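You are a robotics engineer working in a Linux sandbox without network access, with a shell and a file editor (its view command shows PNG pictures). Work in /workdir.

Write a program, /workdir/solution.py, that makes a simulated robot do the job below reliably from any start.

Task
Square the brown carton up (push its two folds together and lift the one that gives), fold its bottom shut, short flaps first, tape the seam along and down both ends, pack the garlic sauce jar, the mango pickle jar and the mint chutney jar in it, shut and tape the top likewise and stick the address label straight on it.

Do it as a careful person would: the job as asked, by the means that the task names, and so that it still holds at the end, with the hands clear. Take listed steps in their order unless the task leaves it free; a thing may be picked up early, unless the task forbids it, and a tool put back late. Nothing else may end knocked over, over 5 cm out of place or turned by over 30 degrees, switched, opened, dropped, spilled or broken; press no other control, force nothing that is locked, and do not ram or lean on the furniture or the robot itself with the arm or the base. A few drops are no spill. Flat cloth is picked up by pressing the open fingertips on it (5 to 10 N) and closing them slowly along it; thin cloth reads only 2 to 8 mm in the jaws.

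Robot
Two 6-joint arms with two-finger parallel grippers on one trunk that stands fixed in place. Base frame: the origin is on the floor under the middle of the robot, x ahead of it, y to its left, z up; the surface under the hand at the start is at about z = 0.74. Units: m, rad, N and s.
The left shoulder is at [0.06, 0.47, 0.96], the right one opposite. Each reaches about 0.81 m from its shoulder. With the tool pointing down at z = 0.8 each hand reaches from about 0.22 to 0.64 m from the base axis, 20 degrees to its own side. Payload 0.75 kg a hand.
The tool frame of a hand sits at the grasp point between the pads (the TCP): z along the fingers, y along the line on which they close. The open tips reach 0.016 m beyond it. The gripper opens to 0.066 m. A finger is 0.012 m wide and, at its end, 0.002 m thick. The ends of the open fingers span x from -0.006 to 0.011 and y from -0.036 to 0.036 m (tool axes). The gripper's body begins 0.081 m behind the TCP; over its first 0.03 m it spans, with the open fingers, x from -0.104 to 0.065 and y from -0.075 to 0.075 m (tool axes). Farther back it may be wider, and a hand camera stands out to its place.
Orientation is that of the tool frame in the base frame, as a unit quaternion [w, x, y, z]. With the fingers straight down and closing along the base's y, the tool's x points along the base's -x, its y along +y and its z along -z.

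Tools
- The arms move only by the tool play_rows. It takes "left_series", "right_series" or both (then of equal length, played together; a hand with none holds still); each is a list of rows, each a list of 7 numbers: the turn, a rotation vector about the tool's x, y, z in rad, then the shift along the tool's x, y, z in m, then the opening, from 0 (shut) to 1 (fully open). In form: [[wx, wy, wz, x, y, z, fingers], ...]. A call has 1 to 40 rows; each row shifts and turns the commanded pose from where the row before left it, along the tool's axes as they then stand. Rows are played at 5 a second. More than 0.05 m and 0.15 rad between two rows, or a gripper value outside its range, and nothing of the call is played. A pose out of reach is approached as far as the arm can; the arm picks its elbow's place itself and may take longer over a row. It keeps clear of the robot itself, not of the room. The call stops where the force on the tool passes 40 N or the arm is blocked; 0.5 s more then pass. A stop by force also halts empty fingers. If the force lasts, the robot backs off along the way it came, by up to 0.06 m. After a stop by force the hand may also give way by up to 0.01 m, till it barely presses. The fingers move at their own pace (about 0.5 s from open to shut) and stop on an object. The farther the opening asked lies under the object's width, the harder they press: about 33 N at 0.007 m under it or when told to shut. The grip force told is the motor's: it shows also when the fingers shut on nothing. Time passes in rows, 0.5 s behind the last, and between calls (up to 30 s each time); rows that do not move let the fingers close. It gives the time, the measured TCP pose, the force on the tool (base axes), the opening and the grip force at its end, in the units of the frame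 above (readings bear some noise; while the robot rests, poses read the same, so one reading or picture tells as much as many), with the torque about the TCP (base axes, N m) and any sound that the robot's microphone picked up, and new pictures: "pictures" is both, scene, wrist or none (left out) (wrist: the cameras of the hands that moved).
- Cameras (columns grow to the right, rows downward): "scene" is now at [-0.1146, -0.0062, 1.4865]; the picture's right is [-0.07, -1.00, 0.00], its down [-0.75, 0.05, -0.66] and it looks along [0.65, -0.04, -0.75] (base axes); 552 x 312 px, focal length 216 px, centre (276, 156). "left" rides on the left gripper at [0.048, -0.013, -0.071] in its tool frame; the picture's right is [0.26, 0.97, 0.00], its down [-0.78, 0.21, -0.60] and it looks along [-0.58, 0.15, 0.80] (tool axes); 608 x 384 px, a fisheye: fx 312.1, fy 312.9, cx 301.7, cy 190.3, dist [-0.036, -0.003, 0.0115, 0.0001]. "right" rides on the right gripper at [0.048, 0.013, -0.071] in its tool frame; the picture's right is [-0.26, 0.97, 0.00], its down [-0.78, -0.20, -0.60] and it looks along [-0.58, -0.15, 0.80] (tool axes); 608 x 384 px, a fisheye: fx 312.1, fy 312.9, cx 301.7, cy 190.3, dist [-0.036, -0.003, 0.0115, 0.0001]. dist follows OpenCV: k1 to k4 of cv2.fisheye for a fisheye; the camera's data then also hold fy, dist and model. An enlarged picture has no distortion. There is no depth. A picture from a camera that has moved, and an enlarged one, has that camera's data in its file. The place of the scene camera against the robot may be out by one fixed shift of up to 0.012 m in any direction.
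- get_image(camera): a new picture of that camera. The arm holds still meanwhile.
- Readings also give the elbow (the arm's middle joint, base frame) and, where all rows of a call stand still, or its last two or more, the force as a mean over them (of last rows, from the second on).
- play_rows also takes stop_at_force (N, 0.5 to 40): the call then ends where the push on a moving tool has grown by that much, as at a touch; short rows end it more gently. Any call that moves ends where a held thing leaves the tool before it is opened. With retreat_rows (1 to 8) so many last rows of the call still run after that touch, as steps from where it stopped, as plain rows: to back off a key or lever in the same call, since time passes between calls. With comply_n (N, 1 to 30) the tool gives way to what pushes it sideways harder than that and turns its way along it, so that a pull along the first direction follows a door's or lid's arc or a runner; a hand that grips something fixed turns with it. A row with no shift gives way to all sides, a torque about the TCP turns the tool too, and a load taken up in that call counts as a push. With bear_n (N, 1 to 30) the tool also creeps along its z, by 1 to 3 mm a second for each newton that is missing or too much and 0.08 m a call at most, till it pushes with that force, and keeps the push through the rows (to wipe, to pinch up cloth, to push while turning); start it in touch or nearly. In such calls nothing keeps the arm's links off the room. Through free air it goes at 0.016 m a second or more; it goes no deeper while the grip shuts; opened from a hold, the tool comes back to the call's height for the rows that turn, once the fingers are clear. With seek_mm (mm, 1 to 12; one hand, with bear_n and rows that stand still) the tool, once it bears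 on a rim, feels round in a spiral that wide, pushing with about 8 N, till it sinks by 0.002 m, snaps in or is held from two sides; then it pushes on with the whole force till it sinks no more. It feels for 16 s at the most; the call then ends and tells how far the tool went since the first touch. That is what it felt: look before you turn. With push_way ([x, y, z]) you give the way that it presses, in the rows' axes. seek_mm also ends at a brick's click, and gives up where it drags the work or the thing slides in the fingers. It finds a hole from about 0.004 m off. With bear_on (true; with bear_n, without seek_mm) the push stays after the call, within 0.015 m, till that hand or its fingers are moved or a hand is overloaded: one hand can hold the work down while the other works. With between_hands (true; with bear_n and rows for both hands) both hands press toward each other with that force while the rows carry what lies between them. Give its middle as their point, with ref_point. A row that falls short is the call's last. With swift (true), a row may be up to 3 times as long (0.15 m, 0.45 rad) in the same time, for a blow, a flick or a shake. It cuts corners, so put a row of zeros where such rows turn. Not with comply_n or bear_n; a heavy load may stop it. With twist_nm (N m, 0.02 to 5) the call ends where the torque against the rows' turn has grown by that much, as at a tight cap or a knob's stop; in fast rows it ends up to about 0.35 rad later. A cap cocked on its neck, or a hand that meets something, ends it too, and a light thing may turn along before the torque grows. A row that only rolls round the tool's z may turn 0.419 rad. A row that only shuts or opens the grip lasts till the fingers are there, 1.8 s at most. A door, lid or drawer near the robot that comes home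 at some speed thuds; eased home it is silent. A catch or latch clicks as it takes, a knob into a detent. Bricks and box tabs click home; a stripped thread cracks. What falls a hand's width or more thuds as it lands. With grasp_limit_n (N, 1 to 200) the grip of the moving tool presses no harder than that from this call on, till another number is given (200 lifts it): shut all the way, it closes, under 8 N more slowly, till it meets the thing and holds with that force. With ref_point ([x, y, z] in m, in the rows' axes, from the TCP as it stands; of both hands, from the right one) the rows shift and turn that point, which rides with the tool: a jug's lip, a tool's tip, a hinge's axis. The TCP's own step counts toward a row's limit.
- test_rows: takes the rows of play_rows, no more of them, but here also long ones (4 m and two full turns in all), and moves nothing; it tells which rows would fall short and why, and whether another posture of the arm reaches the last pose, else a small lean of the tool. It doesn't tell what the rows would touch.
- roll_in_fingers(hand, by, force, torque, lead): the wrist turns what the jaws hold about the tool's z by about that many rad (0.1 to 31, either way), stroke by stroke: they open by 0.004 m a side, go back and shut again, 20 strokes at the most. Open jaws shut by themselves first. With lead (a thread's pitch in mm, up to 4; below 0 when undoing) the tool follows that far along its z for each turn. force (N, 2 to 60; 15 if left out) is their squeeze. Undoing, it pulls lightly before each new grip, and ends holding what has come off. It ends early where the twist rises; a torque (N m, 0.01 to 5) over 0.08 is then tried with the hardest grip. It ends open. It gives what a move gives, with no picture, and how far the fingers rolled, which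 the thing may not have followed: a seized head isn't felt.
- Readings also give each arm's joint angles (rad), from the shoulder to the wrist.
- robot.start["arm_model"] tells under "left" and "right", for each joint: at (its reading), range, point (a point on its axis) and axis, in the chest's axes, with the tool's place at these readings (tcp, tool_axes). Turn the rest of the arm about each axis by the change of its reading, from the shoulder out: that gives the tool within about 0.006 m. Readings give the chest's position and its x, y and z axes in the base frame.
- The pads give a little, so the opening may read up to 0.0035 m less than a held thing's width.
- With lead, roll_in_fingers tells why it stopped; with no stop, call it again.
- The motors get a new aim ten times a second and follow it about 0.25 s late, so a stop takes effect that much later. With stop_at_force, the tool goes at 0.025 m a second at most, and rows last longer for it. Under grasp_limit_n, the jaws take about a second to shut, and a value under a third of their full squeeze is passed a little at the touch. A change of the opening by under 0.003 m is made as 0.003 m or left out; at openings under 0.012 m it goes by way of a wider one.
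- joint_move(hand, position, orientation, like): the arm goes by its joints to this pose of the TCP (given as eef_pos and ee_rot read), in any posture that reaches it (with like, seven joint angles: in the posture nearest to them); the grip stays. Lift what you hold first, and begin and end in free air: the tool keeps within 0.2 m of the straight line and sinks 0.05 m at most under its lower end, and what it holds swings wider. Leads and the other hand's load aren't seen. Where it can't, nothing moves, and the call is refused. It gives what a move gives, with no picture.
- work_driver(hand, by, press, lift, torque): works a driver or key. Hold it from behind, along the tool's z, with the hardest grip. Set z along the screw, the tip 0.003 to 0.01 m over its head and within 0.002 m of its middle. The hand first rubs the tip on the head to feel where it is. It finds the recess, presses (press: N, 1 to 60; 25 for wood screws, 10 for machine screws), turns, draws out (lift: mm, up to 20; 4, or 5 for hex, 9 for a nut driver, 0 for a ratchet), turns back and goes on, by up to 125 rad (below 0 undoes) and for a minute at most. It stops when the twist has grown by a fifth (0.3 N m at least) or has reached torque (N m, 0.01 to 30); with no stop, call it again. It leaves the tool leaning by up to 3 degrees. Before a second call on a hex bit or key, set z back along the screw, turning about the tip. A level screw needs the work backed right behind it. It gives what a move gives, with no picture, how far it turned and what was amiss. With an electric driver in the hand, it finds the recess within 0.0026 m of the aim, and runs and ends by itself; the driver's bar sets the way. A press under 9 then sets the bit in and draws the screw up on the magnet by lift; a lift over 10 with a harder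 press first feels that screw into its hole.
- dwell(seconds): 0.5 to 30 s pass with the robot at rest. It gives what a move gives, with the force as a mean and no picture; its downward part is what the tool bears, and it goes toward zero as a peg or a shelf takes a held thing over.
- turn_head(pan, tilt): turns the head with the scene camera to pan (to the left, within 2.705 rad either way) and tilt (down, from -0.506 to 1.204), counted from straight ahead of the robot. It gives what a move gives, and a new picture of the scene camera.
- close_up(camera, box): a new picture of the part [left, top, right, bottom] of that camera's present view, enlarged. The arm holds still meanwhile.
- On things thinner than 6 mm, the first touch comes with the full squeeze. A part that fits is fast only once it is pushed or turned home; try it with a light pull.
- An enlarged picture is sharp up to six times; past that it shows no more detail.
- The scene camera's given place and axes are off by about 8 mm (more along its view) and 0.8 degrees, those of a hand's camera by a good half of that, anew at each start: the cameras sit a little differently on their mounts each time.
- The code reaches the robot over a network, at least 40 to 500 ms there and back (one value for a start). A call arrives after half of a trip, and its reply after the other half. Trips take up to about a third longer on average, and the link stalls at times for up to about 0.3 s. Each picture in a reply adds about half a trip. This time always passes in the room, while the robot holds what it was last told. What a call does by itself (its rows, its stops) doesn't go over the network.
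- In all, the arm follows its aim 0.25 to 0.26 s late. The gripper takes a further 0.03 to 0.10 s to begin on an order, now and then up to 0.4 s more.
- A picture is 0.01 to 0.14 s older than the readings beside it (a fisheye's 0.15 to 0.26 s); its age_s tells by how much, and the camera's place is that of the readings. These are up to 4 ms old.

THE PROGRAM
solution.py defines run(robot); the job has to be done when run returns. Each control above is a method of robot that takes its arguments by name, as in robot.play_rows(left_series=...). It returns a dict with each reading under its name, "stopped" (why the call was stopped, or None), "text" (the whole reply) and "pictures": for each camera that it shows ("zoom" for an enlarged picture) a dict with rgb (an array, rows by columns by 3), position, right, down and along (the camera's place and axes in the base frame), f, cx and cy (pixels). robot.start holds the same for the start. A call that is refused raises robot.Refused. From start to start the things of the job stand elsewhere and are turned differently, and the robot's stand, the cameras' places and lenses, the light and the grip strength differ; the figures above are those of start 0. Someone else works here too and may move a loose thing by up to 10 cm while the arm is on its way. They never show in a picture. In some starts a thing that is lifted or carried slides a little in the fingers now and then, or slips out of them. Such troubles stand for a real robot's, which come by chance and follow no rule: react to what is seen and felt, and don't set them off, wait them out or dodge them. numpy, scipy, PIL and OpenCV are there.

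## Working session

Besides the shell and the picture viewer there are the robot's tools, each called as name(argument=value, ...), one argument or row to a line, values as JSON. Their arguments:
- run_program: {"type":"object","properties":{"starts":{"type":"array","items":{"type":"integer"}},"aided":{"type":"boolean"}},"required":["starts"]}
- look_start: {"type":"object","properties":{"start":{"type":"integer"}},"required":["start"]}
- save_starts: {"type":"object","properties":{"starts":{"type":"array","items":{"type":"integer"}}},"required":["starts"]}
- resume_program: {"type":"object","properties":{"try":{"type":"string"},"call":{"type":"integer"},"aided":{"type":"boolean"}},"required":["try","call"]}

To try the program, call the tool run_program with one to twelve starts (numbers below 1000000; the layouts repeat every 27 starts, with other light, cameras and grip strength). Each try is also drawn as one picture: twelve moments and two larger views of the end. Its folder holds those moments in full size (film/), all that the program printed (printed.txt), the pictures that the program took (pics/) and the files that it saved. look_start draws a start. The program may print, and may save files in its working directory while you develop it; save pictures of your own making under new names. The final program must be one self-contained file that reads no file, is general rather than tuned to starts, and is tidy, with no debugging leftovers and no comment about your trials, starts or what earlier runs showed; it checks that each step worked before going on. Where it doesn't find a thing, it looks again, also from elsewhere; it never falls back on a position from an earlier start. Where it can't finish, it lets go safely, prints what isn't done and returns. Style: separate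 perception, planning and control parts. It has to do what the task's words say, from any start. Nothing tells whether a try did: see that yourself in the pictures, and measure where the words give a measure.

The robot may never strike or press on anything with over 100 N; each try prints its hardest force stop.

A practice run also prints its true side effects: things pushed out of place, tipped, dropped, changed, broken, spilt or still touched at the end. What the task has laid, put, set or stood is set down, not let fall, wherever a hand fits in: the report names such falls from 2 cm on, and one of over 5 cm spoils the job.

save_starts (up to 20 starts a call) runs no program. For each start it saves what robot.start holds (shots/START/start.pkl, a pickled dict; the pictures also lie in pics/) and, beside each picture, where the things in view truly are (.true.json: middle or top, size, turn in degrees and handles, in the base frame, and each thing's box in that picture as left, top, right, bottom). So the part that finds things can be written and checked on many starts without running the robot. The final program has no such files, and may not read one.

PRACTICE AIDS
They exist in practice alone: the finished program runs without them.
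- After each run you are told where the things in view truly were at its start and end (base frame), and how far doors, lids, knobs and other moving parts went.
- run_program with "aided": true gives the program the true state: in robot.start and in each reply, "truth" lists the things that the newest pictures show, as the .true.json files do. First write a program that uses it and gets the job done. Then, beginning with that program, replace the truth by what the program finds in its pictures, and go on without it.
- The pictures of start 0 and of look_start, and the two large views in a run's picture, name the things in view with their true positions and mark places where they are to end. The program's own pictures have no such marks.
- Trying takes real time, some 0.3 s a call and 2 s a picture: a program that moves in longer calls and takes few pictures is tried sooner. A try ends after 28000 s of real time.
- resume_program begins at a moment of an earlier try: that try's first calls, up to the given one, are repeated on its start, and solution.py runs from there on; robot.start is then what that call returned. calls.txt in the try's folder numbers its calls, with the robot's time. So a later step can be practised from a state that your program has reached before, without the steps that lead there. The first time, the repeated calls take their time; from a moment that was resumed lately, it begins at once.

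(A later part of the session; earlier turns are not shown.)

run_program(
  starts=[278,309,297,304,326,342,337,329,334,335,343,346],
  aided=true,
)

```text
start 278: the program ran to its end; ended at 1428 s after 733 calls; force stops 0; side effects: none; picture: runs/095_start278/film.png
truly, at the start (base frame, m): brown carton middle [0.453, -0.021, 0.742], turned -78.0 degrees; garlic sauce jar middle [0.312, 0.176, 0.782], turned 76.0 degrees; brown carton inside top [0.409, -0.03, 0.813], turned -78.0 degrees; mango pickle jar middle [0.331, 0.254, 0.782], turned 76.0 degrees; mint chutney jar middle [0.35, 0.331, 0.782], turned 76.0 degrees; address label middle [0.515, 0.35, 0.815], turned -123.0 degrees; brown carton left bottom flap middle [0.365, -0.004, 0.748], turned to 0.0 degrees (shut 90.0, open 0.0); label feeder middle [0.542, 0.332, 0.777], turned -123.0 degrees; brown carton front bottom flap middle [0.368, -0.039, 0.742], turned to 0.0 degrees (shut 90.0, open 0.0); brown carton left wall middle [0.446, 0.013, 0.748], turned to 2.0 degrees (shut 90.0, open 0.0); brown carton left top flap middle [0.526, 0.03, 0.748], turned to 0.0 degrees (shut 90.0, open 0.0); brown carton back bottom flap middle [0.397, -0.176, 0.751], turned to 0.0 degrees (shut 90.0, open 0.0); brown carton front top flap middle [0.537, -0.003, 0.742], turned to 0.0 degrees (shut 90.0, open 0.0); preserves board middle [0.331, 0.254, 0.744], turned 76.0 degrees; brown carton back wall middle [0.482, -0.158, 0.751], turned to 178.0 degrees (shut 90.0, open 0.0); red napkin middle [0.578, 0.576, 0.755], its own corners [[0.609, 0.61, 0.741], [0.659, 0.56, 0.741], [0.622, 0.498, 0.741], [0.486, 0.652, 0.741]], 32% lying open
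truly, at the end (base frame, m): brown carton middle [0.443, -0.075, 0.792], turned -44.0 degrees; mint chutney jar middle [0.382, -0.066, 0.78], turned 145.0 degrees; address label middle [0.421, -0.1, 0.845], turned -133.0 degrees; brown carton back top flap middle [0.368, -0.152, 0.843], turned to 89.8 degrees (shut 90.0, open 0.0); brown carton back wall middle [0.343, -0.178, 0.792], turned to 90.3 degrees (shut 90.0, open 0.0); preserves board middle [0.331, 0.254, 0.744], turned 76.0 degrees; brown carton right top flap middle [0.443, -0.176, 0.839], turned to 90.0 degrees (shut 90.0, open 0.0); red tape gun middle [0.448, -0.341, 0.769], turned 4.0 degrees; brown carton right wall middle [0.469, -0.201, 0.792], turned to 89.7 degrees (shut 90.0, open 0.0); brown carton left top flap middle [0.342, -0.076, 0.839], turned to 89.9 degrees (shut 90.0, open 0.0); brown carton front top flap middle [0.418, -0.1, 0.843], turned to 90.3 degrees (shut 90.0, open 0.0); label feeder middle [0.543, 0.332, 0.777], turned -123.0 degrees
truly, parts that move: brown carton left bottom flap turns from 90 (shut) to 0 (open) degrees: 0 at the start, 0 to 90 on the way, 89.7 at the end; brown carton front bottom flap turns from 90 (shut) to 0 (open) degrees: 0 at the start, 0 to 90.3 on the way, 90 at the end; brown carton left wall turns from 90 (shut) to 0 (open) degrees: 2 at the start, 2 to 135 on the way, 89.7 at the end; brown carton left top flap turns from 90 (shut) to 0 (open) degrees: 0 at the start, 0 to 90 on the way, 89.9 at the end; brown carton back bottom flap turns from 90 (shut) to 0 (open) degrees: 0 at the start, -0.2 to 90.3 on the way, 90 at the end; brown carton front top flap turns from 90 (shut) to 0 (open) degrees: 0 at the start, -1.5 to 90.3 on the way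, 90.3 at the end; brown carton back wall turns from 90 (shut) to 0 (open) degrees: 178 at the start, 45 to 178 on the way, 90.3 at the end; brown carton right bottom flap turns from 90 (shut) to 0 (open) degrees: -0 at the start, -0 to 89.9 on the way, 89.7 at the end
13:46:55 [354] Trouble in packing the jars: the mango pickle jar is not to be seen
[733] The carton is packed, taped and labelled.
steps 0:151 1:236 2:350 3:512 4:574 5:815 6:914 7:1358 8:1428 cpu 57 14:38:35

start 309: the program ran to its end; ended at 1106 s after 612 calls; force stops 0; side effects: none; picture: runs/095_start309/film.png
truly, at the start (base frame, m): brown carton middle [0.401, -0.125, 0.742], turned -99.0 degrees; garlic sauce jar middle [0.355, 0.078, 0.782], turned 95.0 degrees; brown carton inside top [0.357, -0.118, 0.813], turned -99.0 degrees; mango pickle jar middle [0.348, 0.158, 0.782], turned 95.0 degrees; mint chutney jar middle [0.341, 0.238, 0.782], turned 95.0 degrees; address label middle [0.542, 0.202, 0.815], turned -77.0 degrees; brown carton left bottom flap middle [0.325, -0.077, 0.748], turned to 0.0 degrees (shut 90.0, open 0.0); brown carton front bottom flap middle [0.316, -0.111, 0.742], turned to 0.0 degrees (shut 90.0, open 0.0); brown carton left wall middle [0.407, -0.09, 0.748], turned to 2.0 degrees (shut 90.0, open 0.0); brown carton back bottom flap middle [0.294, -0.249, 0.751], turned to 0.0 degrees (shut 90.0, open 0.0); brown carton back wall middle [0.379, -0.263, 0.751], turned to 178.0 degrees (shut 90.0, open 0.0); brown carton left top flap middle [0.488, -0.103, 0.748], turned to 0.0 degrees (shut 90.0, open 0.0); brown carton front top flap middle [0.486, -0.138, 0.742], turned to 0.0 degrees (shut 90.0, open 0.0); brown carton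 back top flap middle [0.464, -0.276, 0.751], turned to 0.0 degrees (shut 90.0, open 0.0); preserves board middle [0.348, 0.158, 0.744], turned 95.0 degrees; label feeder middle [0.574, 0.21, 0.777], turned -77.0 degrees
truly, at the end (base frame, m): brown carton middle [0.438, -0.082, 0.792], turned -47.0 degrees; mint chutney jar middle [0.376, -0.063, 0.78], turned -123.0 degrees; address label middle [0.412, -0.109, 0.845], turned -136.0 degrees; brown carton back top flap middle [0.36, -0.157, 0.843], turned to 89.9 degrees (shut 90.0, open 0.0); red tape gun middle [0.439, -0.456, 0.769], turned 8.0 degrees; brown carton back wall middle [0.334, -0.181, 0.792], turned to 90.1 degrees (shut 90.0, open 0.0); brown carton right top flap middle [0.435, -0.184, 0.839], turned to 89.9 degrees (shut 90.0, open 0.0); brown carton right wall middle [0.46, -0.21, 0.792], turned to 89.9 degrees (shut 90.0, open 0.0); brown carton front top flap middle [0.412, -0.107, 0.843], turned to 90.2 degrees (shut 90.0, open 0.0); brown carton left top flap middle [0.337, -0.08, 0.839], turned to 89.9 degrees (shut 90.0, open 0.0); preserves board middle [0.348, 0.158, 0.744], turned 95.0 degrees
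truly, parts that move: brown carton left bottom flap turns from 90 (shut) to 0 (open) degrees: 0 at the start, 0 to 90 on the way, 89.7 at the end; brown carton front bottom flap turns from 90 (shut) to 0 (open) degrees: 0 at the start, 0 to 90.3 on the way, 90 at the end; brown carton left wall turns from 90 (shut) to 0 (open) degrees: 2 at the start, 2 to 135 on the way, 89.9 at the end; brown carton back bottom flap turns from 90 (shut) to 0 (open) degrees: 0 at the start, 0 to 90.3 on the way, 90 at the end; brown carton back wall turns from 90 (shut) to 0 (open) degrees: 178 at the start, 45 to 178 on the way, 90.1 at the end; brown carton left top flap turns from 90 (shut) to 0 (open) degrees: 0 at the start, 0 to 90 on the way, 89.9 at the end; brown carton front top flap turns from 90 (shut) to 0 (open) degrees: 0 at the start, -1.2 to 90.3 on the way, 90.2 at the end; brown carton back top flap turns from 90 (shut) to 0 (open) degrees: 0 at the start, -1.9 to 90.3 on the way, 89.9 at the end
13:46:54 [306] Trouble in packing the jars: the garlic sauce jar has slipped out of the right hand
[612] The carton is packed, taped and labelled.
steps 0:142 1:246 2:347 3:511 4:558 5:774 6:879 7:1046 8:1106 cpu 53 14:25:00

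start 297: the program ran to its end; ended at 1004 s after 538 calls; force stops 0; side effects: none; picture: runs/095_start297/film.png
truly, at the start (base frame, m): brown carton middle [0.442, -0.068, 0.742], turned -69.0 degrees; garlic sauce jar middle [0.42, 0.348, 0.782], turned -90.0 degrees; brown carton inside top [0.401, -0.085, 0.813], turned -69.0 degrees; mango pickle jar middle [0.42, 0.268, 0.782], turned -90.0 degrees; mint chutney jar middle [0.42, 0.188, 0.782], turned -90.0 degrees; address label middle [0.56, 0.224, 0.815], turned -101.0 degrees; brown carton left bottom flap middle [0.353, -0.066, 0.748], turned to 0.0 degrees (shut 90.0, open 0.0); brown carton front bottom flap middle [0.362, -0.1, 0.742], turned to 0.0 degrees (shut 90.0, open 0.0); brown carton left wall middle [0.429, -0.036, 0.748], turned to 2.0 degrees (shut 90.0, open 0.0); brown carton left top flap middle [0.506, -0.006, 0.748], turned to 0.0 degrees (shut 90.0, open 0.0); brown carton front top flap middle [0.523, -0.037, 0.742], turned to 0.0 degrees (shut 90.0, open 0.0); brown carton back bottom flap middle [0.413, -0.23, 0.751], turned to 0.0 degrees (shut 90.0, open 0.0); brown carton back wall middle [0.493, -0.199, 0.751], turned to 178.0 degrees (shut 90.0, open 0.0); brown carton back top flap middle [0.574, -0.167, 0.751], turned to 0.0 degrees (shut 90.0, open 0.0); preserves board middle [0.42, 0.268, 0.744], turned -90.0 degrees; label feeder middle [0.592, 0.217, 0.777], turned -101.0 degrees
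truly, at the end (base frame, m): brown carton middle [0.446, -0.081, 0.792], turned -45.0 degrees; garlic sauce jar middle [0.384, -0.073, 0.78], turned -21.0 degrees; address label middle [0.418, -0.11, 0.845], turned -134.0 degrees; striped tea towel middle [0.016, 0.63, 0.987], its own corners [[0.157, 0.637, 0.862], [-0.118, 0.643, 0.861], [-0.118, 0.621, 0.87], [0.156, 0.625, 0.869]], 6% lying open; brown carton back top flap middle [0.369, -0.158, 0.843], turned to 89.9 degrees (shut 90.0, open 0.0); brown carton back wall middle [0.344, -0.183, 0.792], turned to 89.8 degrees (shut 90.0, open 0.0); brown carton right top flap middle [0.446, -0.182, 0.839], turned to 89.9 degrees (shut 90.0, open 0.0); preserves board middle [0.42, 0.268, 0.744], turned -90.0 degrees; red tape gun middle [0.483, -0.486, 0.769], turned 16.0 degrees; brown carton right wall middle [0.471, -0.207, 0.792], turned to 90.2 degrees (shut 90.0, open 0.0); brown carton left top flap middle [0.344, -0.083, 0.839], turned to 89.9 degrees (shut 90.0, open 0.0); brown carton front top flap middle [0.421, -0.107, 0.843], turned to 90.3 degrees (shut 90.0, open 0.0)
truly, parts that move: brown carton left bottom flap turns from 90 (shut) to 0 (open) degrees: 0 at the start, 0 to 90 on the way, 89.7 at the end; brown carton front bottom flap turns from 90 (shut) to 0 (open) degrees: 0 at the start, 0 to 90.3 on the way, 90 at the end; brown carton left wall turns from 90 (shut) to 0 (open) degrees: 2 at the start, 2 to 135 on the way, 90.2 at the end; brown carton left top flap turns from 90 (shut) to 0 (open) degrees: 0 at the start, 0 to 90 on the way, 89.9 at the end; brown carton front top flap turns from 90 (shut) to 0 (open) degrees: 0 at the start, -0.7 to 90.3 on the way, 90.3 at the end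; brown carton back bottom flap turns from 90 (shut) to 0 (open) degrees: 0 at the start, -0.8 to 90.3 on the way, 90 at the end; brown carton back wall turns from 90 (shut) to 0 (open) degrees: 178 at the start, 45 to 178 on the way, 89.8 at the end; brown carton back top flap turns from 90 (shut) to 0 (open) degrees: 0 at the start, -1.6 to 90.3 on the way, 89.9 at the end
13:46:54 [538] The carton is packed, taped and labelled.
steps 0:133 1:190 2:284 3:432 4:478 5:681 6:784 7:945 8:1004 cpu 42 14:21:26

start 304: the program ran to its end; ended at 1242 s after 670 calls; force stops 0; side effects: none; picture: runs/095_start304/film.png
truly, at the start (base frame, m): garlic sauce jar middle [0.302, 0.353, 0.782], turned -56.0 degrees; brown carton inside top [0.421, 0.041, 0.813], turned -129.0 degrees; mango pickle jar middle [0.347, 0.287, 0.782], turned -56.0 degrees; mint chutney jar middle [0.392, 0.221, 0.782], turned -56.0 degrees; address label middle [0.526, 0.277, 0.815], turned -59.0 degrees; brown carton back bottom flap middle [0.3, -0.041, 0.751], turned to 0.0 degrees (shut 90.0, open 0.0); brown carton back wall middle [0.367, -0.096, 0.751], turned to 178.0 degrees (shut 90.0, open 0.0); brown carton right bottom flap middle [0.281, -0.071, 0.744], turned to -0.0 degrees (shut 90.0, open 0.0); brown carton front bottom flap middle [0.389, 0.067, 0.742], turned to 0.0 degrees (shut 90.0, open 0.0); brown carton back top flap middle [0.434, -0.151, 0.751], turned to 0.0 degrees (shut 90.0, open 0.0); brown carton left bottom flap middle [0.414, 0.092, 0.748], turned to 0.0 degrees (shut 90.0, open 0.0); brown carton left wall middle [0.478, 0.039, 0.748], turned to 2.0 degrees (shut 90.0, open 0.0); brown carton front top flap middle [0.523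, -0.042, 0.742], turned to 0.0 degrees (shut 90.0, open 0.0); brown carton left top flap middle [0.542, -0.013, 0.748], turned to 0.0 degrees (shut 90.0, open 0.0); preserves board middle [0.347, 0.287, 0.744], turned -56.0 degrees; carton leaflet middle [0.716, -0.06, 0.873], turned -85.0 degrees
truly, at the end (base frame, m): brown carton middle [0.455, -0.087, 0.792], turned -47.0 degrees; garlic sauce jar middle [0.395, -0.067, 0.78], turned 28.0 degrees; brown carton inside top [0.403, -0.136, 0.748], turned -47.0 degrees; address label middle [0.428, -0.113, 0.846], turned -137.0 degrees; preserves board middle [0.347, 0.287, 0.744], turned -56.0 degrees; brown carton back top flap middle [0.375, -0.159, 0.843], turned to 89.8 degrees (shut 90.0, open 0.0); red tape gun middle [0.435, -0.361, 0.769], turned 5.0 degrees; brown carton back wall middle [0.349, -0.184, 0.792], turned to 89.2 degrees (shut 90.0, open 0.0); brown carton right top flap middle [0.451, -0.187, 0.839], turned to 89.9 degrees (shut 90.0, open 0.0); brown carton right wall middle [0.475, -0.214, 0.792], turned to 90.8 degrees (shut 90.0, open 0.0); brown carton left top flap middle [0.353, -0.084, 0.839], turned to 89.9 degrees (shut 90.0, open 0.0); brown carton front top flap middle [0.429, -0.111, 0.843], turned to 90.2 degrees (shut 90.0, open 0.0); label feeder middle [0.555, 0.294, 0.777], turned -59.0 degrees
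truly, parts that move: brown carton back bottom flap turns from 90 (shut) to 0 (open) degrees: 0 at the start, -1.4 to 90.3 on the way, 90 at the end; brown carton back wall turns from 90 (shut) to 0 (open) degrees: 178 at the start, 45 to 178 on the way, 89.2 at the end; brown carton right bottom flap turns from 90 (shut) to 0 (open) degrees: -0 at the start, -0 to 90.6 on the way, 89.7 at the end; brown carton front bottom flap turns from 90 (shut) to 0 (open) degrees: 0 at the start, 0 to 90.3 on the way, 90 at the end; brown carton back top flap turns from 90 (shut) to 0 (open) degrees: 0 at the start, -1.9 to 90.3 on the way, 89.8 at the end; brown carton left bottom flap turns from 90 (shut) to 0 (open) degrees: 0 at the start, 0 to 90 on the way, 89.7 at the end; brown carton left wall turns from 90 (shut) to 0 (open) degrees: 2 at the start, 2 to 135 on the way, 90.8 at the end; brown carton front top flap turns from 90 (shut) to 0 (open) degrees: 0 at the start, -0.8 to 90.3 on the way, 90.2 at the end
13:48:15 [194] Trouble in taping the bottom: the tape gun has slipped out of the right hand
[327] Trouble in packing the jars: the mint chutney jar is not to be seen
[670] The carton is packed, taped and labelled.
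steps 0:132 1:210 2:321 3:518 4:566 5:795 6:897 7:1182 8:1242 cpu 60 14:30:42

start 326: the program ran to its end; ended at 1044 s after 560 calls; force stops 0; side effects: none; picture: runs/095_start326/film.png
truly, at the start (base frame, m): brown carton middle [0.498, -0.118, 0.742], turned -84.0 degrees; garlic sauce jar middle [0.422, 0.124, 0.782], turned 80.0 degrees; brown carton inside top [0.453, -0.123, 0.813], turned -84.0 degrees; mango pickle jar middle [0.435, 0.202, 0.782], turned 80.0 degrees; mint chutney jar middle [0.449, 0.281, 0.782], turned 80.0 degrees; address label middle [0.618, 0.12, 0.815], turned -68.0 degrees; brown carton left bottom flap middle [0.412, -0.092, 0.748], turned to 0.0 degrees (shut 90.0, open 0.0); brown carton front bottom flap middle [0.412, -0.127, 0.742], turned to 0.0 degrees (shut 90.0, open 0.0); preserves board middle [0.435, 0.202, 0.744], turned 80.0 degrees; brown carton back bottom flap middle [0.426, -0.266, 0.751], turned to 0.0 degrees (shut 90.0, open 0.0); brown carton left wall middle [0.494, -0.083, 0.748], turned to 2.0 degrees (shut 90.0, open 0.0); brown carton back wall middle [0.512, -0.257, 0.751], turned to 178.0 degrees (shut 90.0, open 0.0); brown carton left top flap middle [0.576, -0.075, 0.748], turned to 0.0 degrees (shut 90.0, open 0.0); brown carton front top flap middle [0.584, -0.11, 0.742], turned to 0.0 degrees (shut 90.0, open 0.0); brown carton back top flap middle [0.598, -0.249, 0.751], turned to 0.0 degrees (shut 90.0, open 0.0); label feeder middle [0.649, 0.132, 0.777], turned -68.0 degrees
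truly, at the end (base frame, m): brown carton middle [0.451, -0.076, 0.792], turned -44.0 degrees; mint chutney jar middle [0.387, -0.068, 0.78], turned -179.0 degrees; address label middle [0.425, -0.101, 0.845], turned -134.0 degrees; striped tea towel middle [0.066, 0.63, 0.987], its own corners [[0.207, 0.637, 0.862], [-0.068, 0.643, 0.861], [-0.068, 0.621, 0.87], [0.206, 0.625, 0.869]], 6% lying open; brown carton back top flap middle [0.376, -0.154, 0.843], turned to 89.9 degrees (shut 90.0, open 0.0); brown carton back wall middle [0.351, -0.179, 0.792], turned to 90.4 degrees (shut 90.0, open 0.0); brown carton right top flap middle [0.451, -0.177, 0.839], turned to 89.9 degrees (shut 90.0, open 0.0); brown carton right wall middle [0.477, -0.202, 0.792], turned to 89.6 degrees (shut 90.0, open 0.0); brown carton left top flap middle [0.35, -0.078, 0.839], turned to 89.9 degrees (shut 90.0, open 0.0); red tape gun middle [0.527, -0.502, 0.769], turned 19.0 degrees; brown carton front top flap middle [0.426, -0.101, 0.843], turned to 90.2 degrees (shut 90.0, open 0.0); preserves board middle [0.435, 0.201, 0.744], turned 80.0 degrees
truly, parts that move: brown carton left bottom flap turns from 90 (shut) to 0 (open) degrees: 0 at the start, 0 to 90 on the way, 89.7 at the end; brown carton front bottom flap turns from 90 (shut) to 0 (open) degrees: 0 at the start, 0 to 90.3 on the way, 90 at the end; brown carton back bottom flap turns from 90 (shut) to 0 (open) degrees: 0 at the start, -0.2 to 90.3 on the way, 90 at the end; brown carton left wall turns from 90 (shut) to 0 (open) degrees: 2 at the start, 2 to 135 on the way, 89.6 at the end; brown carton back wall turns from 90 (shut) to 0 (open) degrees: 178 at the start, 45 to 178 on the way, 90.4 at the end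; brown carton left top flap turns from 90 (shut) to 0 (open) degrees: 0 at the start, 0 to 90 on the way, 89.9 at the end; brown carton front top flap turns from 90 (shut) to 0 (open) degrees: 0 at the start, -2.8 to 90.3 on the way, 90.2 at the end; brown carton back top flap turns from 90 (shut) to 0 (open) degrees: 0 at the start, -1.5 to 90.3 on the way, 89.9 at the end
13:48:18 [560] The carton is packed, taped and labelled.
steps 0:126 1:201 2:306 3:462 4:525 5:732 6:832 7:988 8:1044 cpu 46 14:22:19

start 342: the program ran to its end; ended at 1143 s after 637 calls; force stops 0; side effects: none; picture: runs/095_start342/film.png
truly, at the start (base frame, m): garlic sauce jar middle [0.478, 0.107, 0.782], turned -176.0 degrees; brown carton inside top [0.416, -0.116, 0.813], turned -109.0 degrees; mango pickle jar middle [0.398, 0.101, 0.782], turned -176.0 degrees; mint chutney jar middle [0.318, 0.095, 0.782], turned -176.0 degrees; address label middle [0.593, 0.193, 0.815], turned -96.0 degrees; preserves board middle [0.398, 0.101, 0.744], turned -176.0 degrees; brown carton front bottom flap middle [0.377, -0.103, 0.742], turned to 0.0 degrees (shut 90.0, open 0.0); brown carton back bottom flap middle [0.332, -0.235, 0.751], turned to 0.0 degrees (shut 90.0, open 0.0); brown carton left bottom flap middle [0.392, -0.071, 0.748], turned to 0.0 degrees (shut 90.0, open 0.0); brown carton left wall middle [0.47, -0.097, 0.748], turned to 2.0 degrees (shut 90.0, open 0.0); brown carton back wall middle [0.414, -0.263, 0.751], turned to 178.0 degrees (shut 90.0, open 0.0); label feeder middle [0.626, 0.189, 0.777], turned -96.0 degrees; brown carton left top flap middle [0.548, -0.124, 0.748], turned to 0.0 degrees (shut 90.0, open 0.0); brown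 carton front top flap middle [0.54, -0.158, 0.742], turned to 0.0 degrees (shut 90.0, open 0.0); brown carton back top flap middle [0.496, -0.291, 0.751], turned to 0.0 degrees (shut 90.0, open 0.0)
truly, at the end (base frame, m): brown carton middle [0.434, -0.082, 0.792], turned -45.0 degrees; garlic sauce jar middle [0.375, -0.065, 0.78], turned -110.0 degrees; address label middle [0.41, -0.108, 0.845], turned -135.0 degrees; striped tea towel middle [0.016, 0.63, 0.987], its own corners [[0.157, 0.637, 0.862], [-0.118, 0.643, 0.861], [-0.118, 0.621, 0.87], [0.156, 0.625, 0.869]], 6% lying open; brown carton back top flap middle [0.358, -0.158, 0.843], turned to 89.9 degrees (shut 90.0, open 0.0); brown carton back wall middle [0.332, -0.183, 0.792], turned to 90.4 degrees (shut 90.0, open 0.0); brown carton right top flap middle [0.433, -0.183, 0.839], turned to 89.9 degrees (shut 90.0, open 0.0); red tape gun middle [0.464, -0.469, 0.769], turned -10.0 degrees; brown carton right wall middle [0.458, -0.209, 0.792], turned to 89.6 degrees (shut 90.0, open 0.0); brown carton left top flap middle [0.333, -0.082, 0.839], turned to 89.9 degrees (shut 90.0, open 0.0); brown carton front top flap middle [0.408, -0.107, 0.843], turned to 90.3 degrees (shut 90.0, open 0.0)
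truly, parts that move: brown carton front bottom flap turns from 90 (shut) to 0 (open) degrees: 0 at the start, 0 to 90.3 on the way, 90 at the end; brown carton back bottom flap turns from 90 (shut) to 0 (open) degrees: 0 at the start, -0.1 to 90.3 on the way, 90 at the end; brown carton left bottom flap turns from 90 (shut) to 0 (open) degrees: 0 at the start, 0 to 90 on the way, 89.7 at the end; brown carton left wall turns from 90 (shut) to 0 (open) degrees: 2 at the start, 2 to 135 on the way, 89.6 at the end; brown carton back wall turns from 90 (shut) to 0 (open) degrees: 178 at the start, 45 to 178 on the way, 90.4 at the end; brown carton left top flap turns from 90 (shut) to 0 (open) degrees: 0 at the start, 0 to 90 on the way, 89.9 at the end; brown carton front top flap turns from 90 (shut) to 0 (open) degrees: 0 at the start, -0.3 to 90.3 on the way, 90.3 at the end; brown carton back top flap turns from 90 (shut) to 0 (open) degrees: 0 at the start, -2 to 90.3 on the way, 89.9 at the end
13:47:40 [637] The carton is packed, taped and labelled.
steps 0:139 1:314 2:417 3:575 4:622 5:802 6:895 7:1086 8:1143 cpu 66 14:25:28

start 337: the program ran to its end; ended at 1033 s after 545 calls; force stops 0; side effects: none; picture: runs/095_start337/film.png
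truly, at the start (base frame, m): brown carton middle [0.461, -0.12, 0.742], turned -102.0 degrees; garlic sauce jar middle [0.386, 0.233, 0.782], turned 71.0 degrees; brown carton inside top [0.418, -0.11, 0.813], turned -102.0 degrees; mango pickle jar middle [0.411, 0.309, 0.782], turned 71.0 degrees; mint chutney jar middle [0.437, 0.384, 0.782], turned 71.0 degrees; address label middle [0.562, 0.186, 0.815], turned -87.0 degrees; brown carton left bottom flap middle [0.388, -0.068, 0.748], turned to 0.0 degrees (shut 90.0, open 0.0); brown carton front bottom flap middle [0.377, -0.101, 0.742], turned to 0.0 degrees (shut 90.0, open 0.0); brown carton left wall middle [0.469, -0.085, 0.748], turned to 2.0 degrees (shut 90.0, open 0.0); preserves board middle [0.411, 0.309, 0.744], turned 71.0 degrees; brown carton back bottom flap middle [0.347, -0.238, 0.751], turned to 0.0 degrees (shut 90.0, open 0.0); brown carton left top flap middle [0.549, -0.103, 0.748], turned to 0.0 degrees (shut 90.0, open 0.0); brown carton front top flap middle [0.545, -0.138, 0.742], turned to 0.0 degrees (shut 90.0, open 0.0); brown carton back wall middle [0.431, -0.256, 0.751], turned to 178.0 degrees (shut 90.0, open 0.0); label feeder middle [0.595, 0.187, 0.777], turned -87.0 degrees; brown carton back top flap middle [0.515, -0.275, 0.751], turned to 0.0 degrees (shut 90.0, open 0.0)
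truly, at the end (base frame, m): brown carton middle [0.434, -0.083, 0.792], turned -46.0 degrees; mint chutney jar middle [0.377, -0.065, 0.78], turned 142.0 degrees; address label middle [0.408, -0.107, 0.845], turned -135.0 degrees; striped tea towel middle [0.016, 0.63, 0.987], its own corners [[0.157, 0.637, 0.862], [-0.118, 0.643, 0.861], [-0.118, 0.621, 0.87], [0.155, 0.625, 0.869]], 6% lying open; brown carton back top flap middle [0.357, -0.159, 0.843], turned to 89.9 degrees (shut 90.0, open 0.0); brown carton back wall middle [0.332, -0.184, 0.792], turned to 90.4 degrees (shut 90.0, open 0.0); brown carton right top flap middle [0.433, -0.185, 0.839], turned to 89.9 degrees (shut 90.0, open 0.0); preserves board middle [0.412, 0.309, 0.744], turned 71.0 degrees; red tape gun middle [0.468, -0.459, 0.769], turned 6.0 degrees; brown carton right wall middle [0.458, -0.21, 0.792], turned to 89.6 degrees (shut 90.0, open 0.0); brown carton left top flap middle [0.333, -0.083, 0.839], turned to 89.9 degrees (shut 90.0, open 0.0); brown carton front top flap middle [0.409, -0.108, 0.843], turned to 90.2 degrees (shut 90.0, open 0.0)
truly, parts that move: brown carton left bottom flap turns from 90 (shut) to 0 (open) degrees: 0 at the start, 0 to 90 on the way, 89.7 at the end; brown carton front bottom flap turns from 90 (shut) to 0 (open) degrees: 0 at the start, 0 to 90.3 on the way, 90 at the end; brown carton left wall turns from 90 (shut) to 0 (open) degrees: 2 at the start, 2 to 135 on the way, 89.6 at the end; brown carton back bottom flap turns from 90 (shut) to 0 (open) degrees: 0 at the start, -0.5 to 90.3 on the way, 90 at the end; brown carton left top flap turns from 90 (shut) to 0 (open) degrees: 0 at the start, 0 to 90 on the way, 89.9 at the end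; brown carton front top flap turns from 90 (shut) to 0 (open) degrees: 0 at the start, -0.5 to 90.2 on the way, 90.2 at the end; brown carton back wall turns from 90 (shut) to 0 (open) degrees: 178 at the start, 45 to 178 on the way, 90.4 at the end; brown carton back top flap turns from 90 (shut) to 0 (open) degrees: 0 at the start, -2.4 to 90.3 on the way, 89.9 at the end
13:46:55 [545] The carton is packed, taped and labelled.
steps 0:141 1:213 2:317 3:471 4:519 5:714 6:815 7:981 8:1033 cpu 43 14:21:42

start 329: the program ran to its end; ended at 1138 s after 575 calls; force stops 0; side effects: none; picture: runs/095_start329/film.png
truly, at the start (base frame, m): brown carton middle [0.456, -0.092, 0.742], turned -88.0 degrees; garlic sauce jar middle [0.414, 0.3, 0.782], turned -101.0 degrees; brown carton inside top [0.411, -0.093, 0.813], turned -88.0 degrees; mango pickle jar middle [0.398, 0.222, 0.782], turned -101.0 degrees; mint chutney jar middle [0.382, 0.143, 0.782], turned -101.0 degrees; address label middle [0.523, 0.158, 0.815], turned -84.0 degrees; preserves board middle [0.398, 0.222, 0.744], turned -101.0 degrees; label feeder middle [0.556, 0.162, 0.777], turned -84.0 degrees; brown carton left bottom flap middle [0.372, -0.059, 0.748], turned to 0.0 degrees (shut 90.0, open 0.0); brown carton front bottom flap middle [0.37, -0.094, 0.742], turned to 0.0 degrees (shut 90.0, open 0.0); brown carton left wall middle [0.455, -0.057, 0.748], turned to 2.0 degrees (shut 90.0, open 0.0); brown carton back bottom flap middle [0.374, -0.234, 0.751], turned to 0.0 degrees (shut 90.0, open 0.0); brown carton back wall middle [0.46, -0.232, 0.751], turned to 178.0 degrees (shut 90.0, open 0.0); red napkin middle [0.578, 0.476, 0.755], its own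 corners [[0.609, 0.51, 0.741], [0.659, 0.46, 0.741], [0.622, 0.398, 0.741], [0.486, 0.552, 0.741]], 32% lying open; brown carton left top flap middle [0.537, -0.054, 0.748], turned to 0.0 degrees (shut 90.0, open 0.0); brown carton front top flap middle [0.542, -0.089, 0.742], turned to 0.0 degrees (shut 90.0, open 0.0)
truly, at the end (base frame, m): brown carton middle [0.445, -0.076, 0.792], turned -46.0 degrees; garlic sauce jar middle [0.382, -0.063, 0.78], turned 162.0 degrees; address label middle [0.422, -0.103, 0.845], turned -135.0 degrees; brown carton back top flap middle [0.368, -0.152, 0.843], turned to 89.9 degrees (shut 90.0, open 0.0); red tape gun middle [0.442, -0.413, 0.769], turned 14.0 degrees; brown carton back wall middle [0.343, -0.177, 0.792], turned to 90.4 degrees (shut 90.0, open 0.0); brown carton right top flap middle [0.444, -0.178, 0.839], turned to 89.9 degrees (shut 90.0, open 0.0); striped tea towel middle [-0.034, 0.68, 0.987], its own corners [[0.107, 0.687, 0.862], [-0.168, 0.693, 0.861], [-0.168, 0.671, 0.87], [0.106, 0.675, 0.869]], 6% lying open; preserves board middle [0.399, 0.222, 0.744], turned -102.0 degrees; brown carton right wall middle [0.469, -0.203, 0.792], turned to 89.6 degrees (shut 90.0, open 0.0); brown carton left top flap middle [0.344, -0.076, 0.839], turned to 89.9 degrees (shut 90.0, open 0.0); brown carton front top flap middle [0.419, -0.101, 0.843], turned to 90.2 degrees (shut 90.0, open 0.0)
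truly, parts that move: brown carton left bottom flap turns from 90 (shut) to 0 (open) degrees: 0 at the start, 0 to 90 on the way, 89.7 at the end; brown carton front bottom flap turns from 90 (shut) to 0 (open) degrees: 0 at the start, -0.8 to 90.3 on the way, 90 at the end; brown carton left wall turns from 90 (shut) to 0 (open) degrees: 2 at the start, 2 to 135 on the way, 89.6 at the end; brown carton back bottom flap turns from 90 (shut) to 0 (open) degrees: 0 at the start, -0.1 to 90.3 on the way, 90 at the end; brown carton back wall turns from 90 (shut) to 0 (open) degrees: 178 at the start, 45 to 178 on the way, 90.4 at the end; brown carton left top flap turns from 90 (shut) to 0 (open) degrees: 0 at the start, 0 to 90 on the way, 89.9 at the end; brown carton front top flap turns from 90 (shut) to 0 (open) degrees: 0 at the start, -0.8 to 90.3 on the way, 90.2 at the end; brown carton right bottom flap turns from 90 (shut) to 0 (open) degrees: -0 at the start, -0.2 to 90 on the way, 89.7 at the end
13:47:38 [575] The carton is packed, taped and labelled.
steps 0:135 1:235 2:342 3:509 4:567 5:794 6:911 7:1070 8:1138 cpu 51 14:24:03

start 334: the program ran to its end; ended at 1126 s after 619 calls; force stops 0; side effects: none; picture: runs/095_start334/film.png
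truly, at the start (base frame, m): brown carton middle [0.439, -0.092, 0.742], turned -77.0 degrees; garlic sauce jar middle [0.337, 0.386, 0.782], turned -93.0 degrees; brown carton inside top [0.395, -0.103, 0.813], turned -77.0 degrees; mango pickle jar middle [0.334, 0.306, 0.782], turned -93.0 degrees; mint chutney jar middle [0.33, 0.226, 0.782], turned -93.0 degrees; address label middle [0.504, 0.174, 0.815], turned -104.0 degrees; brown carton left bottom flap middle [0.35, -0.077, 0.748], turned to 0.0 degrees (shut 90.0, open 0.0); brown carton left wall middle [0.431, -0.058, 0.748], turned to 2.0 degrees (shut 90.0, open 0.0); brown carton front bottom flap middle [0.355, -0.112, 0.742], turned to 0.0 degrees (shut 90.0, open 0.0); preserves board middle [0.334, 0.306, 0.744], turned -93.0 degrees; brown carton left top flap middle [0.511, -0.039, 0.748], turned to 0.0 degrees (shut 90.0, open 0.0); brown carton front top flap middle [0.523, -0.072, 0.742], turned to 0.0 degrees (shut 90.0, open 0.0); label feeder middle [0.536, 0.166, 0.777], turned -104.0 degrees; brown carton back bottom flap middle [0.387, -0.248, 0.751], turned to 0.0 degrees (shut 90.0, open 0.0); brown carton back wall middle [0.471, -0.228, 0.751], turned to 178.0 degrees (shut 90.0, open 0.0); brown carton back top flap middle [0.555, -0.208, 0.751], turned to 0.0 degrees (shut 90.0, open 0.0)
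truly, at the end (base frame, m): brown carton middle [0.448, -0.082, 0.792], turned -45.0 degrees; garlic sauce jar middle [0.384, -0.065, 0.78], turned 85.0 degrees; address label middle [0.425, -0.105, 0.845], turned -134.0 degrees; preserves board middle [0.333, 0.305, 0.744], turned -93.0 degrees; red tape gun middle [0.419, -0.424, 0.769], turned -7.0 degrees; brown carton back top flap middle [0.37, -0.157, 0.843], turned to 89.8 degrees (shut 90.0, open 0.0); brown carton back wall middle [0.345, -0.182, 0.792], turned to 89.0 degrees (shut 90.0, open 0.0); brown carton right top flap middle [0.447, -0.181, 0.839], turned to 89.8 degrees (shut 90.0, open 0.0); striped tea towel middle [-0.034, 0.68, 0.987], its own corners [[0.107, 0.687, 0.862], [-0.168, 0.693, 0.861], [-0.168, 0.671, 0.87], [0.105, 0.675, 0.869]], 6% lying open; brown carton right wall middle [0.472, -0.207, 0.792], turned to 91.0 degrees (shut 90.0, open 0.0); brown carton left top flap middle [0.345, -0.083, 0.839], turned to 89.8 degrees (shut 90.0, open 0.0); brown carton front top flap middle [0.423, -0.107, 0.843], turned to 90.1 degrees (shut 90.0, open 0.0)
truly, parts that move: brown carton left bottom flap turns from 90 (shut) to 0 (open) degrees: 0 at the start, 0 to 90 on the way, 89.7 at the end; brown carton left wall turns from 90 (shut) to 0 (open) degrees: 2 at the start, 2 to 135 on the way, 91 at the end; brown carton front bottom flap turns from 90 (shut) to 0 (open) degrees: 0 at the start, 0 to 90.3 on the way, 90 at the end; brown carton left top flap turns from 90 (shut) to 0 (open) degrees: 0 at the start, 0 to 89.9 on the way, 89.8 at the end; brown carton front top flap turns from 90 (shut) to 0 (open) degrees: 0 at the start, -0.7 to 90.2 on the way, 90.1 at the end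; brown carton back bottom flap turns from 90 (shut) to 0 (open) degrees: 0 at the start, 0 to 90.3 on the way, 90 at the end; brown carton back wall turns from 90 (shut) to 0 (open) degrees: 178 at the start, 45 to 178 on the way, 89 at the end; brown carton back top flap turns from 90 (shut) to 0 (open) degrees: 0 at the start, -2.1 to 90.3 on the way, 89.8 at the end
13:48:18 [308] Trouble in packing the jars: the right hand has missed the mint chutney jar
[619] The carton is packed, taped and labelled.
steps 0:151 1:223 2:336 3:493 4:537 5:807 6:904 7:1062 8:1126 cpu 47 14:25:20

start 335: the program ran to its end; ended at 1033 s after 544 calls; force stops 0; side effects: none; picture: runs/095_start335/film.png
truly, at the start (base frame, m): brown carton middle [0.438, -0.055, 0.742], turned -65.0 degrees; garlic sauce jar middle [0.37, 0.392, 0.782], turned -102.0 degrees; brown carton inside top [0.398, -0.074, 0.813], turned -65.0 degrees; mango pickle jar middle [0.353, 0.314, 0.782], turned -102.0 degrees; mint chutney jar middle [0.336, 0.235, 0.782], turned -102.0 degrees; address label middle [0.529, 0.258, 0.815], turned -111.0 degrees; brown carton left bottom flap middle [0.349, -0.058, 0.748], turned to 0.0 degrees (shut 90.0, open 0.0); brown carton left wall middle [0.423, -0.023, 0.748], turned to 2.0 degrees (shut 90.0, open 0.0); brown carton front bottom flap middle [0.36, -0.091, 0.742], turned to 0.0 degrees (shut 90.0, open 0.0); brown carton left top flap middle [0.498, 0.011, 0.748], turned to 0.0 degrees (shut 90.0, open 0.0); brown carton front top flap middle [0.517, -0.019, 0.742], turned to 0.0 degrees (shut 90.0, open 0.0); brown carton back bottom flap middle [0.418, -0.218, 0.751], turned to 0.0 degrees (shut 90.0, open 0.0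); brown carton back wall middle [0.497, -0.182, 0.751], turned to 178.0 degrees (shut 90.0, open 0.0); preserves board middle [0.353, 0.314, 0.744], turned -102.0 degrees; brown carton back top flap middle [0.575, -0.146, 0.751], turned to 0.0 degrees (shut 90.0, open 0.0); red napkin middle [0.578, 0.476, 0.755], its own corners [[0.609, 0.51, 0.741], [0.659, 0.46, 0.741], [0.622, 0.398, 0.741], [0.486, 0.552, 0.741]], 32% lying open
truly, at the end (base frame, m): brown carton middle [0.442, -0.084, 0.792], turned -45.0 degrees; garlic sauce jar middle [0.381, -0.075, 0.78], turned 72.0 degrees; address label middle [0.416, -0.111, 0.845], turned -135.0 degrees; preserves board middle [0.353, 0.314, 0.744], turned -102.0 degrees; red tape gun middle [0.425, -0.434, 0.769], turned 10.0 degrees; brown carton back top flap middle [0.366, -0.162, 0.843], turned to 89.8 degrees (shut 90.0, open 0.0); brown carton back wall middle [0.341, -0.187, 0.792], turned to 90.4 degrees (shut 90.0, open 0.0); brown carton right top flap middle [0.442, -0.186, 0.839], turned to 89.9 degrees (shut 90.0, open 0.0); striped tea towel middle [-0.034, 0.68, 0.987], its own corners [[0.107, 0.687, 0.862], [-0.168, 0.693, 0.861], [-0.168, 0.671, 0.87], [0.106, 0.675, 0.869]], 6% lying open; brown carton right wall middle [0.467, -0.211, 0.792], turned to 89.6 degrees (shut 90.0, open 0.0); brown carton left top flap middle [0.341, -0.085, 0.839], turned to 89.9 degrees (shut 90.0, open 0.0); brown carton front top flap middle [0.417, -0.11, 0.843], turned to 90.3 degrees (shut 90.0, open 0.0)
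truly, parts that move: brown carton left bottom flap turns from 90 (shut) to 0 (open) degrees: 0 at the start, 0 to 90 on the way, 89.7 at the end; brown carton left wall turns from 90 (shut) to 0 (open) degrees: 2 at the start, 2 to 135 on the way, 89.6 at the end; brown carton front bottom flap turns from 90 (shut) to 0 (open) degrees: 0 at the start, 0 to 90.3 on the way, 90 at the end; brown carton left top flap turns from 90 (shut) to 0 (open) degrees: 0 at the start, 0 to 90 on the way, 89.9 at the end; brown carton front top flap turns from 90 (shut) to 0 (open) degrees: 0 at the start, -1 to 90.3 on the way, 90.3 at the end; brown carton back bottom flap turns from 90 (shut) to 0 (open) degrees: 0 at the start, -0.3 to 90.3 on the way, 90 at the end; brown carton back wall turns from 90 (shut) to 0 (open) degrees: 178 at the start, 45 to 178 on the way, 90.4 at the end; brown carton back top flap turns from 90 (shut) to 0 (open) degrees: 0 at the start, -2.4 to 90.3 on the way, 89.8 at the end
13:47:40 [544] The carton is packed, taped and labelled.
steps 0:132 1:205 2:311 3:470 4:516 5:713 6:815 7:976 8:1033 cpu 44 14:21:15

start 343: the program ran to its end; ended at 1259 s after 608 calls; force stops 0; side effects: none; picture: runs/095_start343/film.png
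truly, at the start (base frame, m): brown carton middle [0.515, -0.033, 0.742], turned -96.0 degrees; garlic sauce jar middle [0.336, 0.34, 0.782], turned -98.0 degrees; brown carton inside top [0.471, -0.028, 0.813], turned -96.0 degrees; mango pickle jar middle [0.325, 0.261, 0.782], turned -98.0 degrees; mint chutney jar middle [0.313, 0.181, 0.782], turned -98.0 degrees; address label middle [0.485, 0.258, 0.815], turned -86.0 degrees; brown carton front bottom flap middle [0.43, -0.024, 0.742], turned to 0.0 degrees (shut 90.0, open 0.0); brown carton left bottom flap middle [0.437, 0.011, 0.748], turned to 0.0 degrees (shut 90.0, open 0.0); brown carton back bottom flap middle [0.414, -0.163, 0.751], turned to 0.0 degrees (shut 90.0, open 0.0); brown carton left wall middle [0.519, 0.002, 0.748], turned to 2.0 degrees (shut 90.0, open 0.0); brown carton back wall middle [0.5, -0.172, 0.751], turned to 178.0 degrees (shut 90.0, open 0.0); label feeder middle [0.518, 0.26, 0.777], turned -86.0 degrees; red napkin middle [0.578, 0.476, 0.755], its own corners [[0.609, 0.51, 0.741], [0.659, 0.46, 0.741], [0.622, 0.398, 0.741], [0.486, 0.552, 0.741]], 32% lying open; brown carton left top flap middle [0.601, -0.007, 0.748], turned to 0.0 degrees (shut 90.0, open 0.0); brown carton front top flap middle [0.601, -0.043, 0.742], turned to 0.0 degrees (shut 90.0, open 0.0); preserves board middle [0.325, 0.261, 0.744], turned -98.0 degrees
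truly, at the end (base frame, m): brown carton middle [0.442, -0.077, 0.792], turned -45.0 degrees; garlic sauce jar middle [0.381, -0.071, 0.78], turned -28.0 degrees; address label middle [0.418, -0.103, 0.845], turned -134.0 degrees; red tape gun middle [0.402, -0.357, 0.769], turned 4.0 degrees; brown carton back top flap middle [0.367, -0.154, 0.843], turned to 89.9 degrees (shut 90.0, open 0.0); preserves board middle [0.325, 0.261, 0.744], turned -99.0 degrees; brown carton back wall middle [0.342, -0.179, 0.792], turned to 90.3 degrees (shut 90.0, open 0.0); striped tea towel middle [-0.034, 0.68, 0.987], its own corners [[0.107, 0.687, 0.862], [-0.168, 0.693, 0.861], [-0.168, 0.671, 0.87], [0.106, 0.675, 0.869]], 6% lying open; brown carton right top flap middle [0.443, -0.178, 0.839], turned to 90.0 degrees (shut 90.0, open 0.0); brown carton right wall middle [0.468, -0.203, 0.792], turned to 89.7 degrees (shut 90.0, open 0.0); brown carton left top flap middle [0.342, -0.078, 0.839], turned to 90.0 degrees (shut 90.0, open 0.0); brown carton front top flap middle [0.417, -0.102, 0.843], turned to 90.3 degrees (shut 90.0, open 0.0); label feeder middle [0.518, 0.26, 0.777], turned -86.0 degrees
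truly, parts that move: brown carton front bottom flap turns from 90 (shut) to 0 (open) degrees: 0 at the start, 0 to 90.3 on the way, 90 at the end; brown carton left bottom flap turns from 90 (shut) to 0 (open) degrees: 0 at the start, 0 to 90 on the way, 89.7 at the end; brown carton back bottom flap turns from 90 (shut) to 0 (open) degrees: 0 at the start, -0.1 to 90.3 on the way, 90 at the end; brown carton left wall turns from 90 (shut) to 0 (open) degrees: 2 at the start, 2 to 135 on the way, 89.7 at the end; brown carton back wall turns from 90 (shut) to 0 (open) degrees: 178 at the start, 45 to 178 on the way, 90.3 at the end; brown carton left top flap turns from 90 (shut) to 0 (open) degrees: 0 at the start, 0 to 90 on the way, 90 at the end; brown carton front top flap turns from 90 (shut) to 0 (open) degrees: 0 at the start, -2.9 to 90.3 on the way, 90.3 at the end; brown carton right bottom flap turns from 90 (shut) to 0 (open) degrees: -0 at the start, -0.1 to 90 on the way, 89.7 at the end
13:48:15 [361] Trouble in packing the jars: the mango pickle jar is not to be seen
[608] The carton is packed, taped and labelled.
steps 0:161 1:247 2:362 3:549 4:624 5:893 6:1004 7:1192 8:1258 cpu 49 14:28:58

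start 346: the program ran to its end; ended at 1169 s after 558 calls; force stops 0; side effects: none; picture: runs/095_start346/film.png
truly, at the start (base frame, m): brown carton middle [0.449, -0.103, 0.742], turned -82.0 degrees; garlic sauce jar middle [0.356, 0.08, 0.782], turned 76.0 degrees; brown carton inside top [0.405, -0.109, 0.813], turned -82.0 degrees; mango pickle jar middle [0.375, 0.157, 0.782], turned 76.0 degrees; mint chutney jar middle [0.394, 0.235, 0.782], turned 76.0 degrees; address label middle [0.533, 0.276, 0.815], turned -114.0 degrees; brown carton left bottom flap middle [0.363, -0.079, 0.748], turned to 0.0 degrees (shut 90.0, open 0.0); brown carton front bottom flap middle [0.364, -0.114, 0.742], turned to 0.0 degrees (shut 90.0, open 0.0); brown carton left wall middle [0.445, -0.068, 0.748], turned to 2.0 degrees (shut 90.0, open 0.0); brown carton back bottom flap middle [0.382, -0.253, 0.751], turned to 0.0 degrees (shut 90.0, open 0.0); brown carton back wall middle [0.468, -0.241, 0.751], turned to 178.0 degrees (shut 90.0, open 0.0); brown carton left top flap middle [0.526, -0.057, 0.748], turned to 0.0 degrees (shut 90.0, open 0.0); brown carton front top flap middle [0.535, -0.091, 0.742], turned to 0.0 degrees (shut 90.0, open 0.0); brown carton back top flap middle [0.553, -0.23, 0.751], turned to 0.0 degrees (shut 90.0, open 0.0); preserves board middle [0.375, 0.157, 0.744], turned 76.0 degrees; label feeder middle [0.563, 0.263, 0.777], turned -114.0 degrees
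truly, at the end (base frame, m): brown carton middle [0.438, -0.078, 0.792], turned -46.0 degrees; mint chutney jar middle [0.379, -0.067, 0.78], turned -34.0 degrees; address label middle [0.412, -0.102, 0.845], turned -135.0 degrees; brown carton back top flap middle [0.362, -0.155, 0.843], turned to 89.9 degrees (shut 90.0, open 0.0); red tape gun middle [0.441, -0.45, 0.769], turned 8.0 degrees; brown carton back wall middle [0.336, -0.18, 0.792], turned to 90.5 degrees (shut 90.0, open 0.0); brown carton right top flap middle [0.437, -0.18, 0.839], turned to 89.9 degrees (shut 90.0, open 0.0); striped tea towel middle [-0.034, 0.68, 0.987], its own corners [[0.107, 0.687, 0.862], [-0.168, 0.693, 0.861], [-0.168, 0.671, 0.87], [0.106, 0.675, 0.869]], 6% lying open; brown carton right wall middle [0.462, -0.206, 0.792], turned to 89.5 degrees (shut 90.0, open 0.0); brown carton front top flap middle [0.413, -0.103, 0.843], turned to 90.2 degrees (shut 90.0, open 0.0); brown carton left top flap middle [0.338, -0.078, 0.839], turned to 89.8 degrees (shut 90.0, open 0.0); preserves board middle [0.375, 0.157, 0.744], turned 76.0 degrees
truly, parts that move: brown carton left bottom flap turns from 90 (shut) to 0 (open) degrees: 0 at the start, 0 to 90 on the way, 89.7 at the end; brown carton front bottom flap turns from 90 (shut) to 0 (open) degrees: 0 at the start, 0 to 90.3 on the way, 90 at the end; brown carton left wall turns from 90 (shut) to 0 (open) degrees: 2 at the start, 2 to 135 on the way, 89.5 at the end; brown carton back bottom flap turns from 90 (shut) to 0 (open) degrees: 0 at the start, -1.5 to 90.3 on the way, 90 at the end; brown carton back wall turns from 90 (shut) to 0 (open) degrees: 178 at the start, 45 to 178 on the way, 90.5 at the end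; brown carton left top flap turns from 90 (shut) to 0 (open) degrees: 0 at the start, 0 to 90 on the way, 89.8 at the end; brown carton front top flap turns from 90 (shut) to 0 (open) degrees: 0 at the start, -1.3 to 90.3 on the way, 90.2 at the end; brown carton back top flap turns from 90 (shut) to 0 (open) degrees: 0 at the start, -2 to 90.3 on the way, 89.9 at the end
13:47:39 [558] The carton is packed, taped and labelled.
steps 0:152 1:236 2:350 3:526 4:601 5:818 6:933 7:1104 8:1168 cpu 48 14:24:25
```

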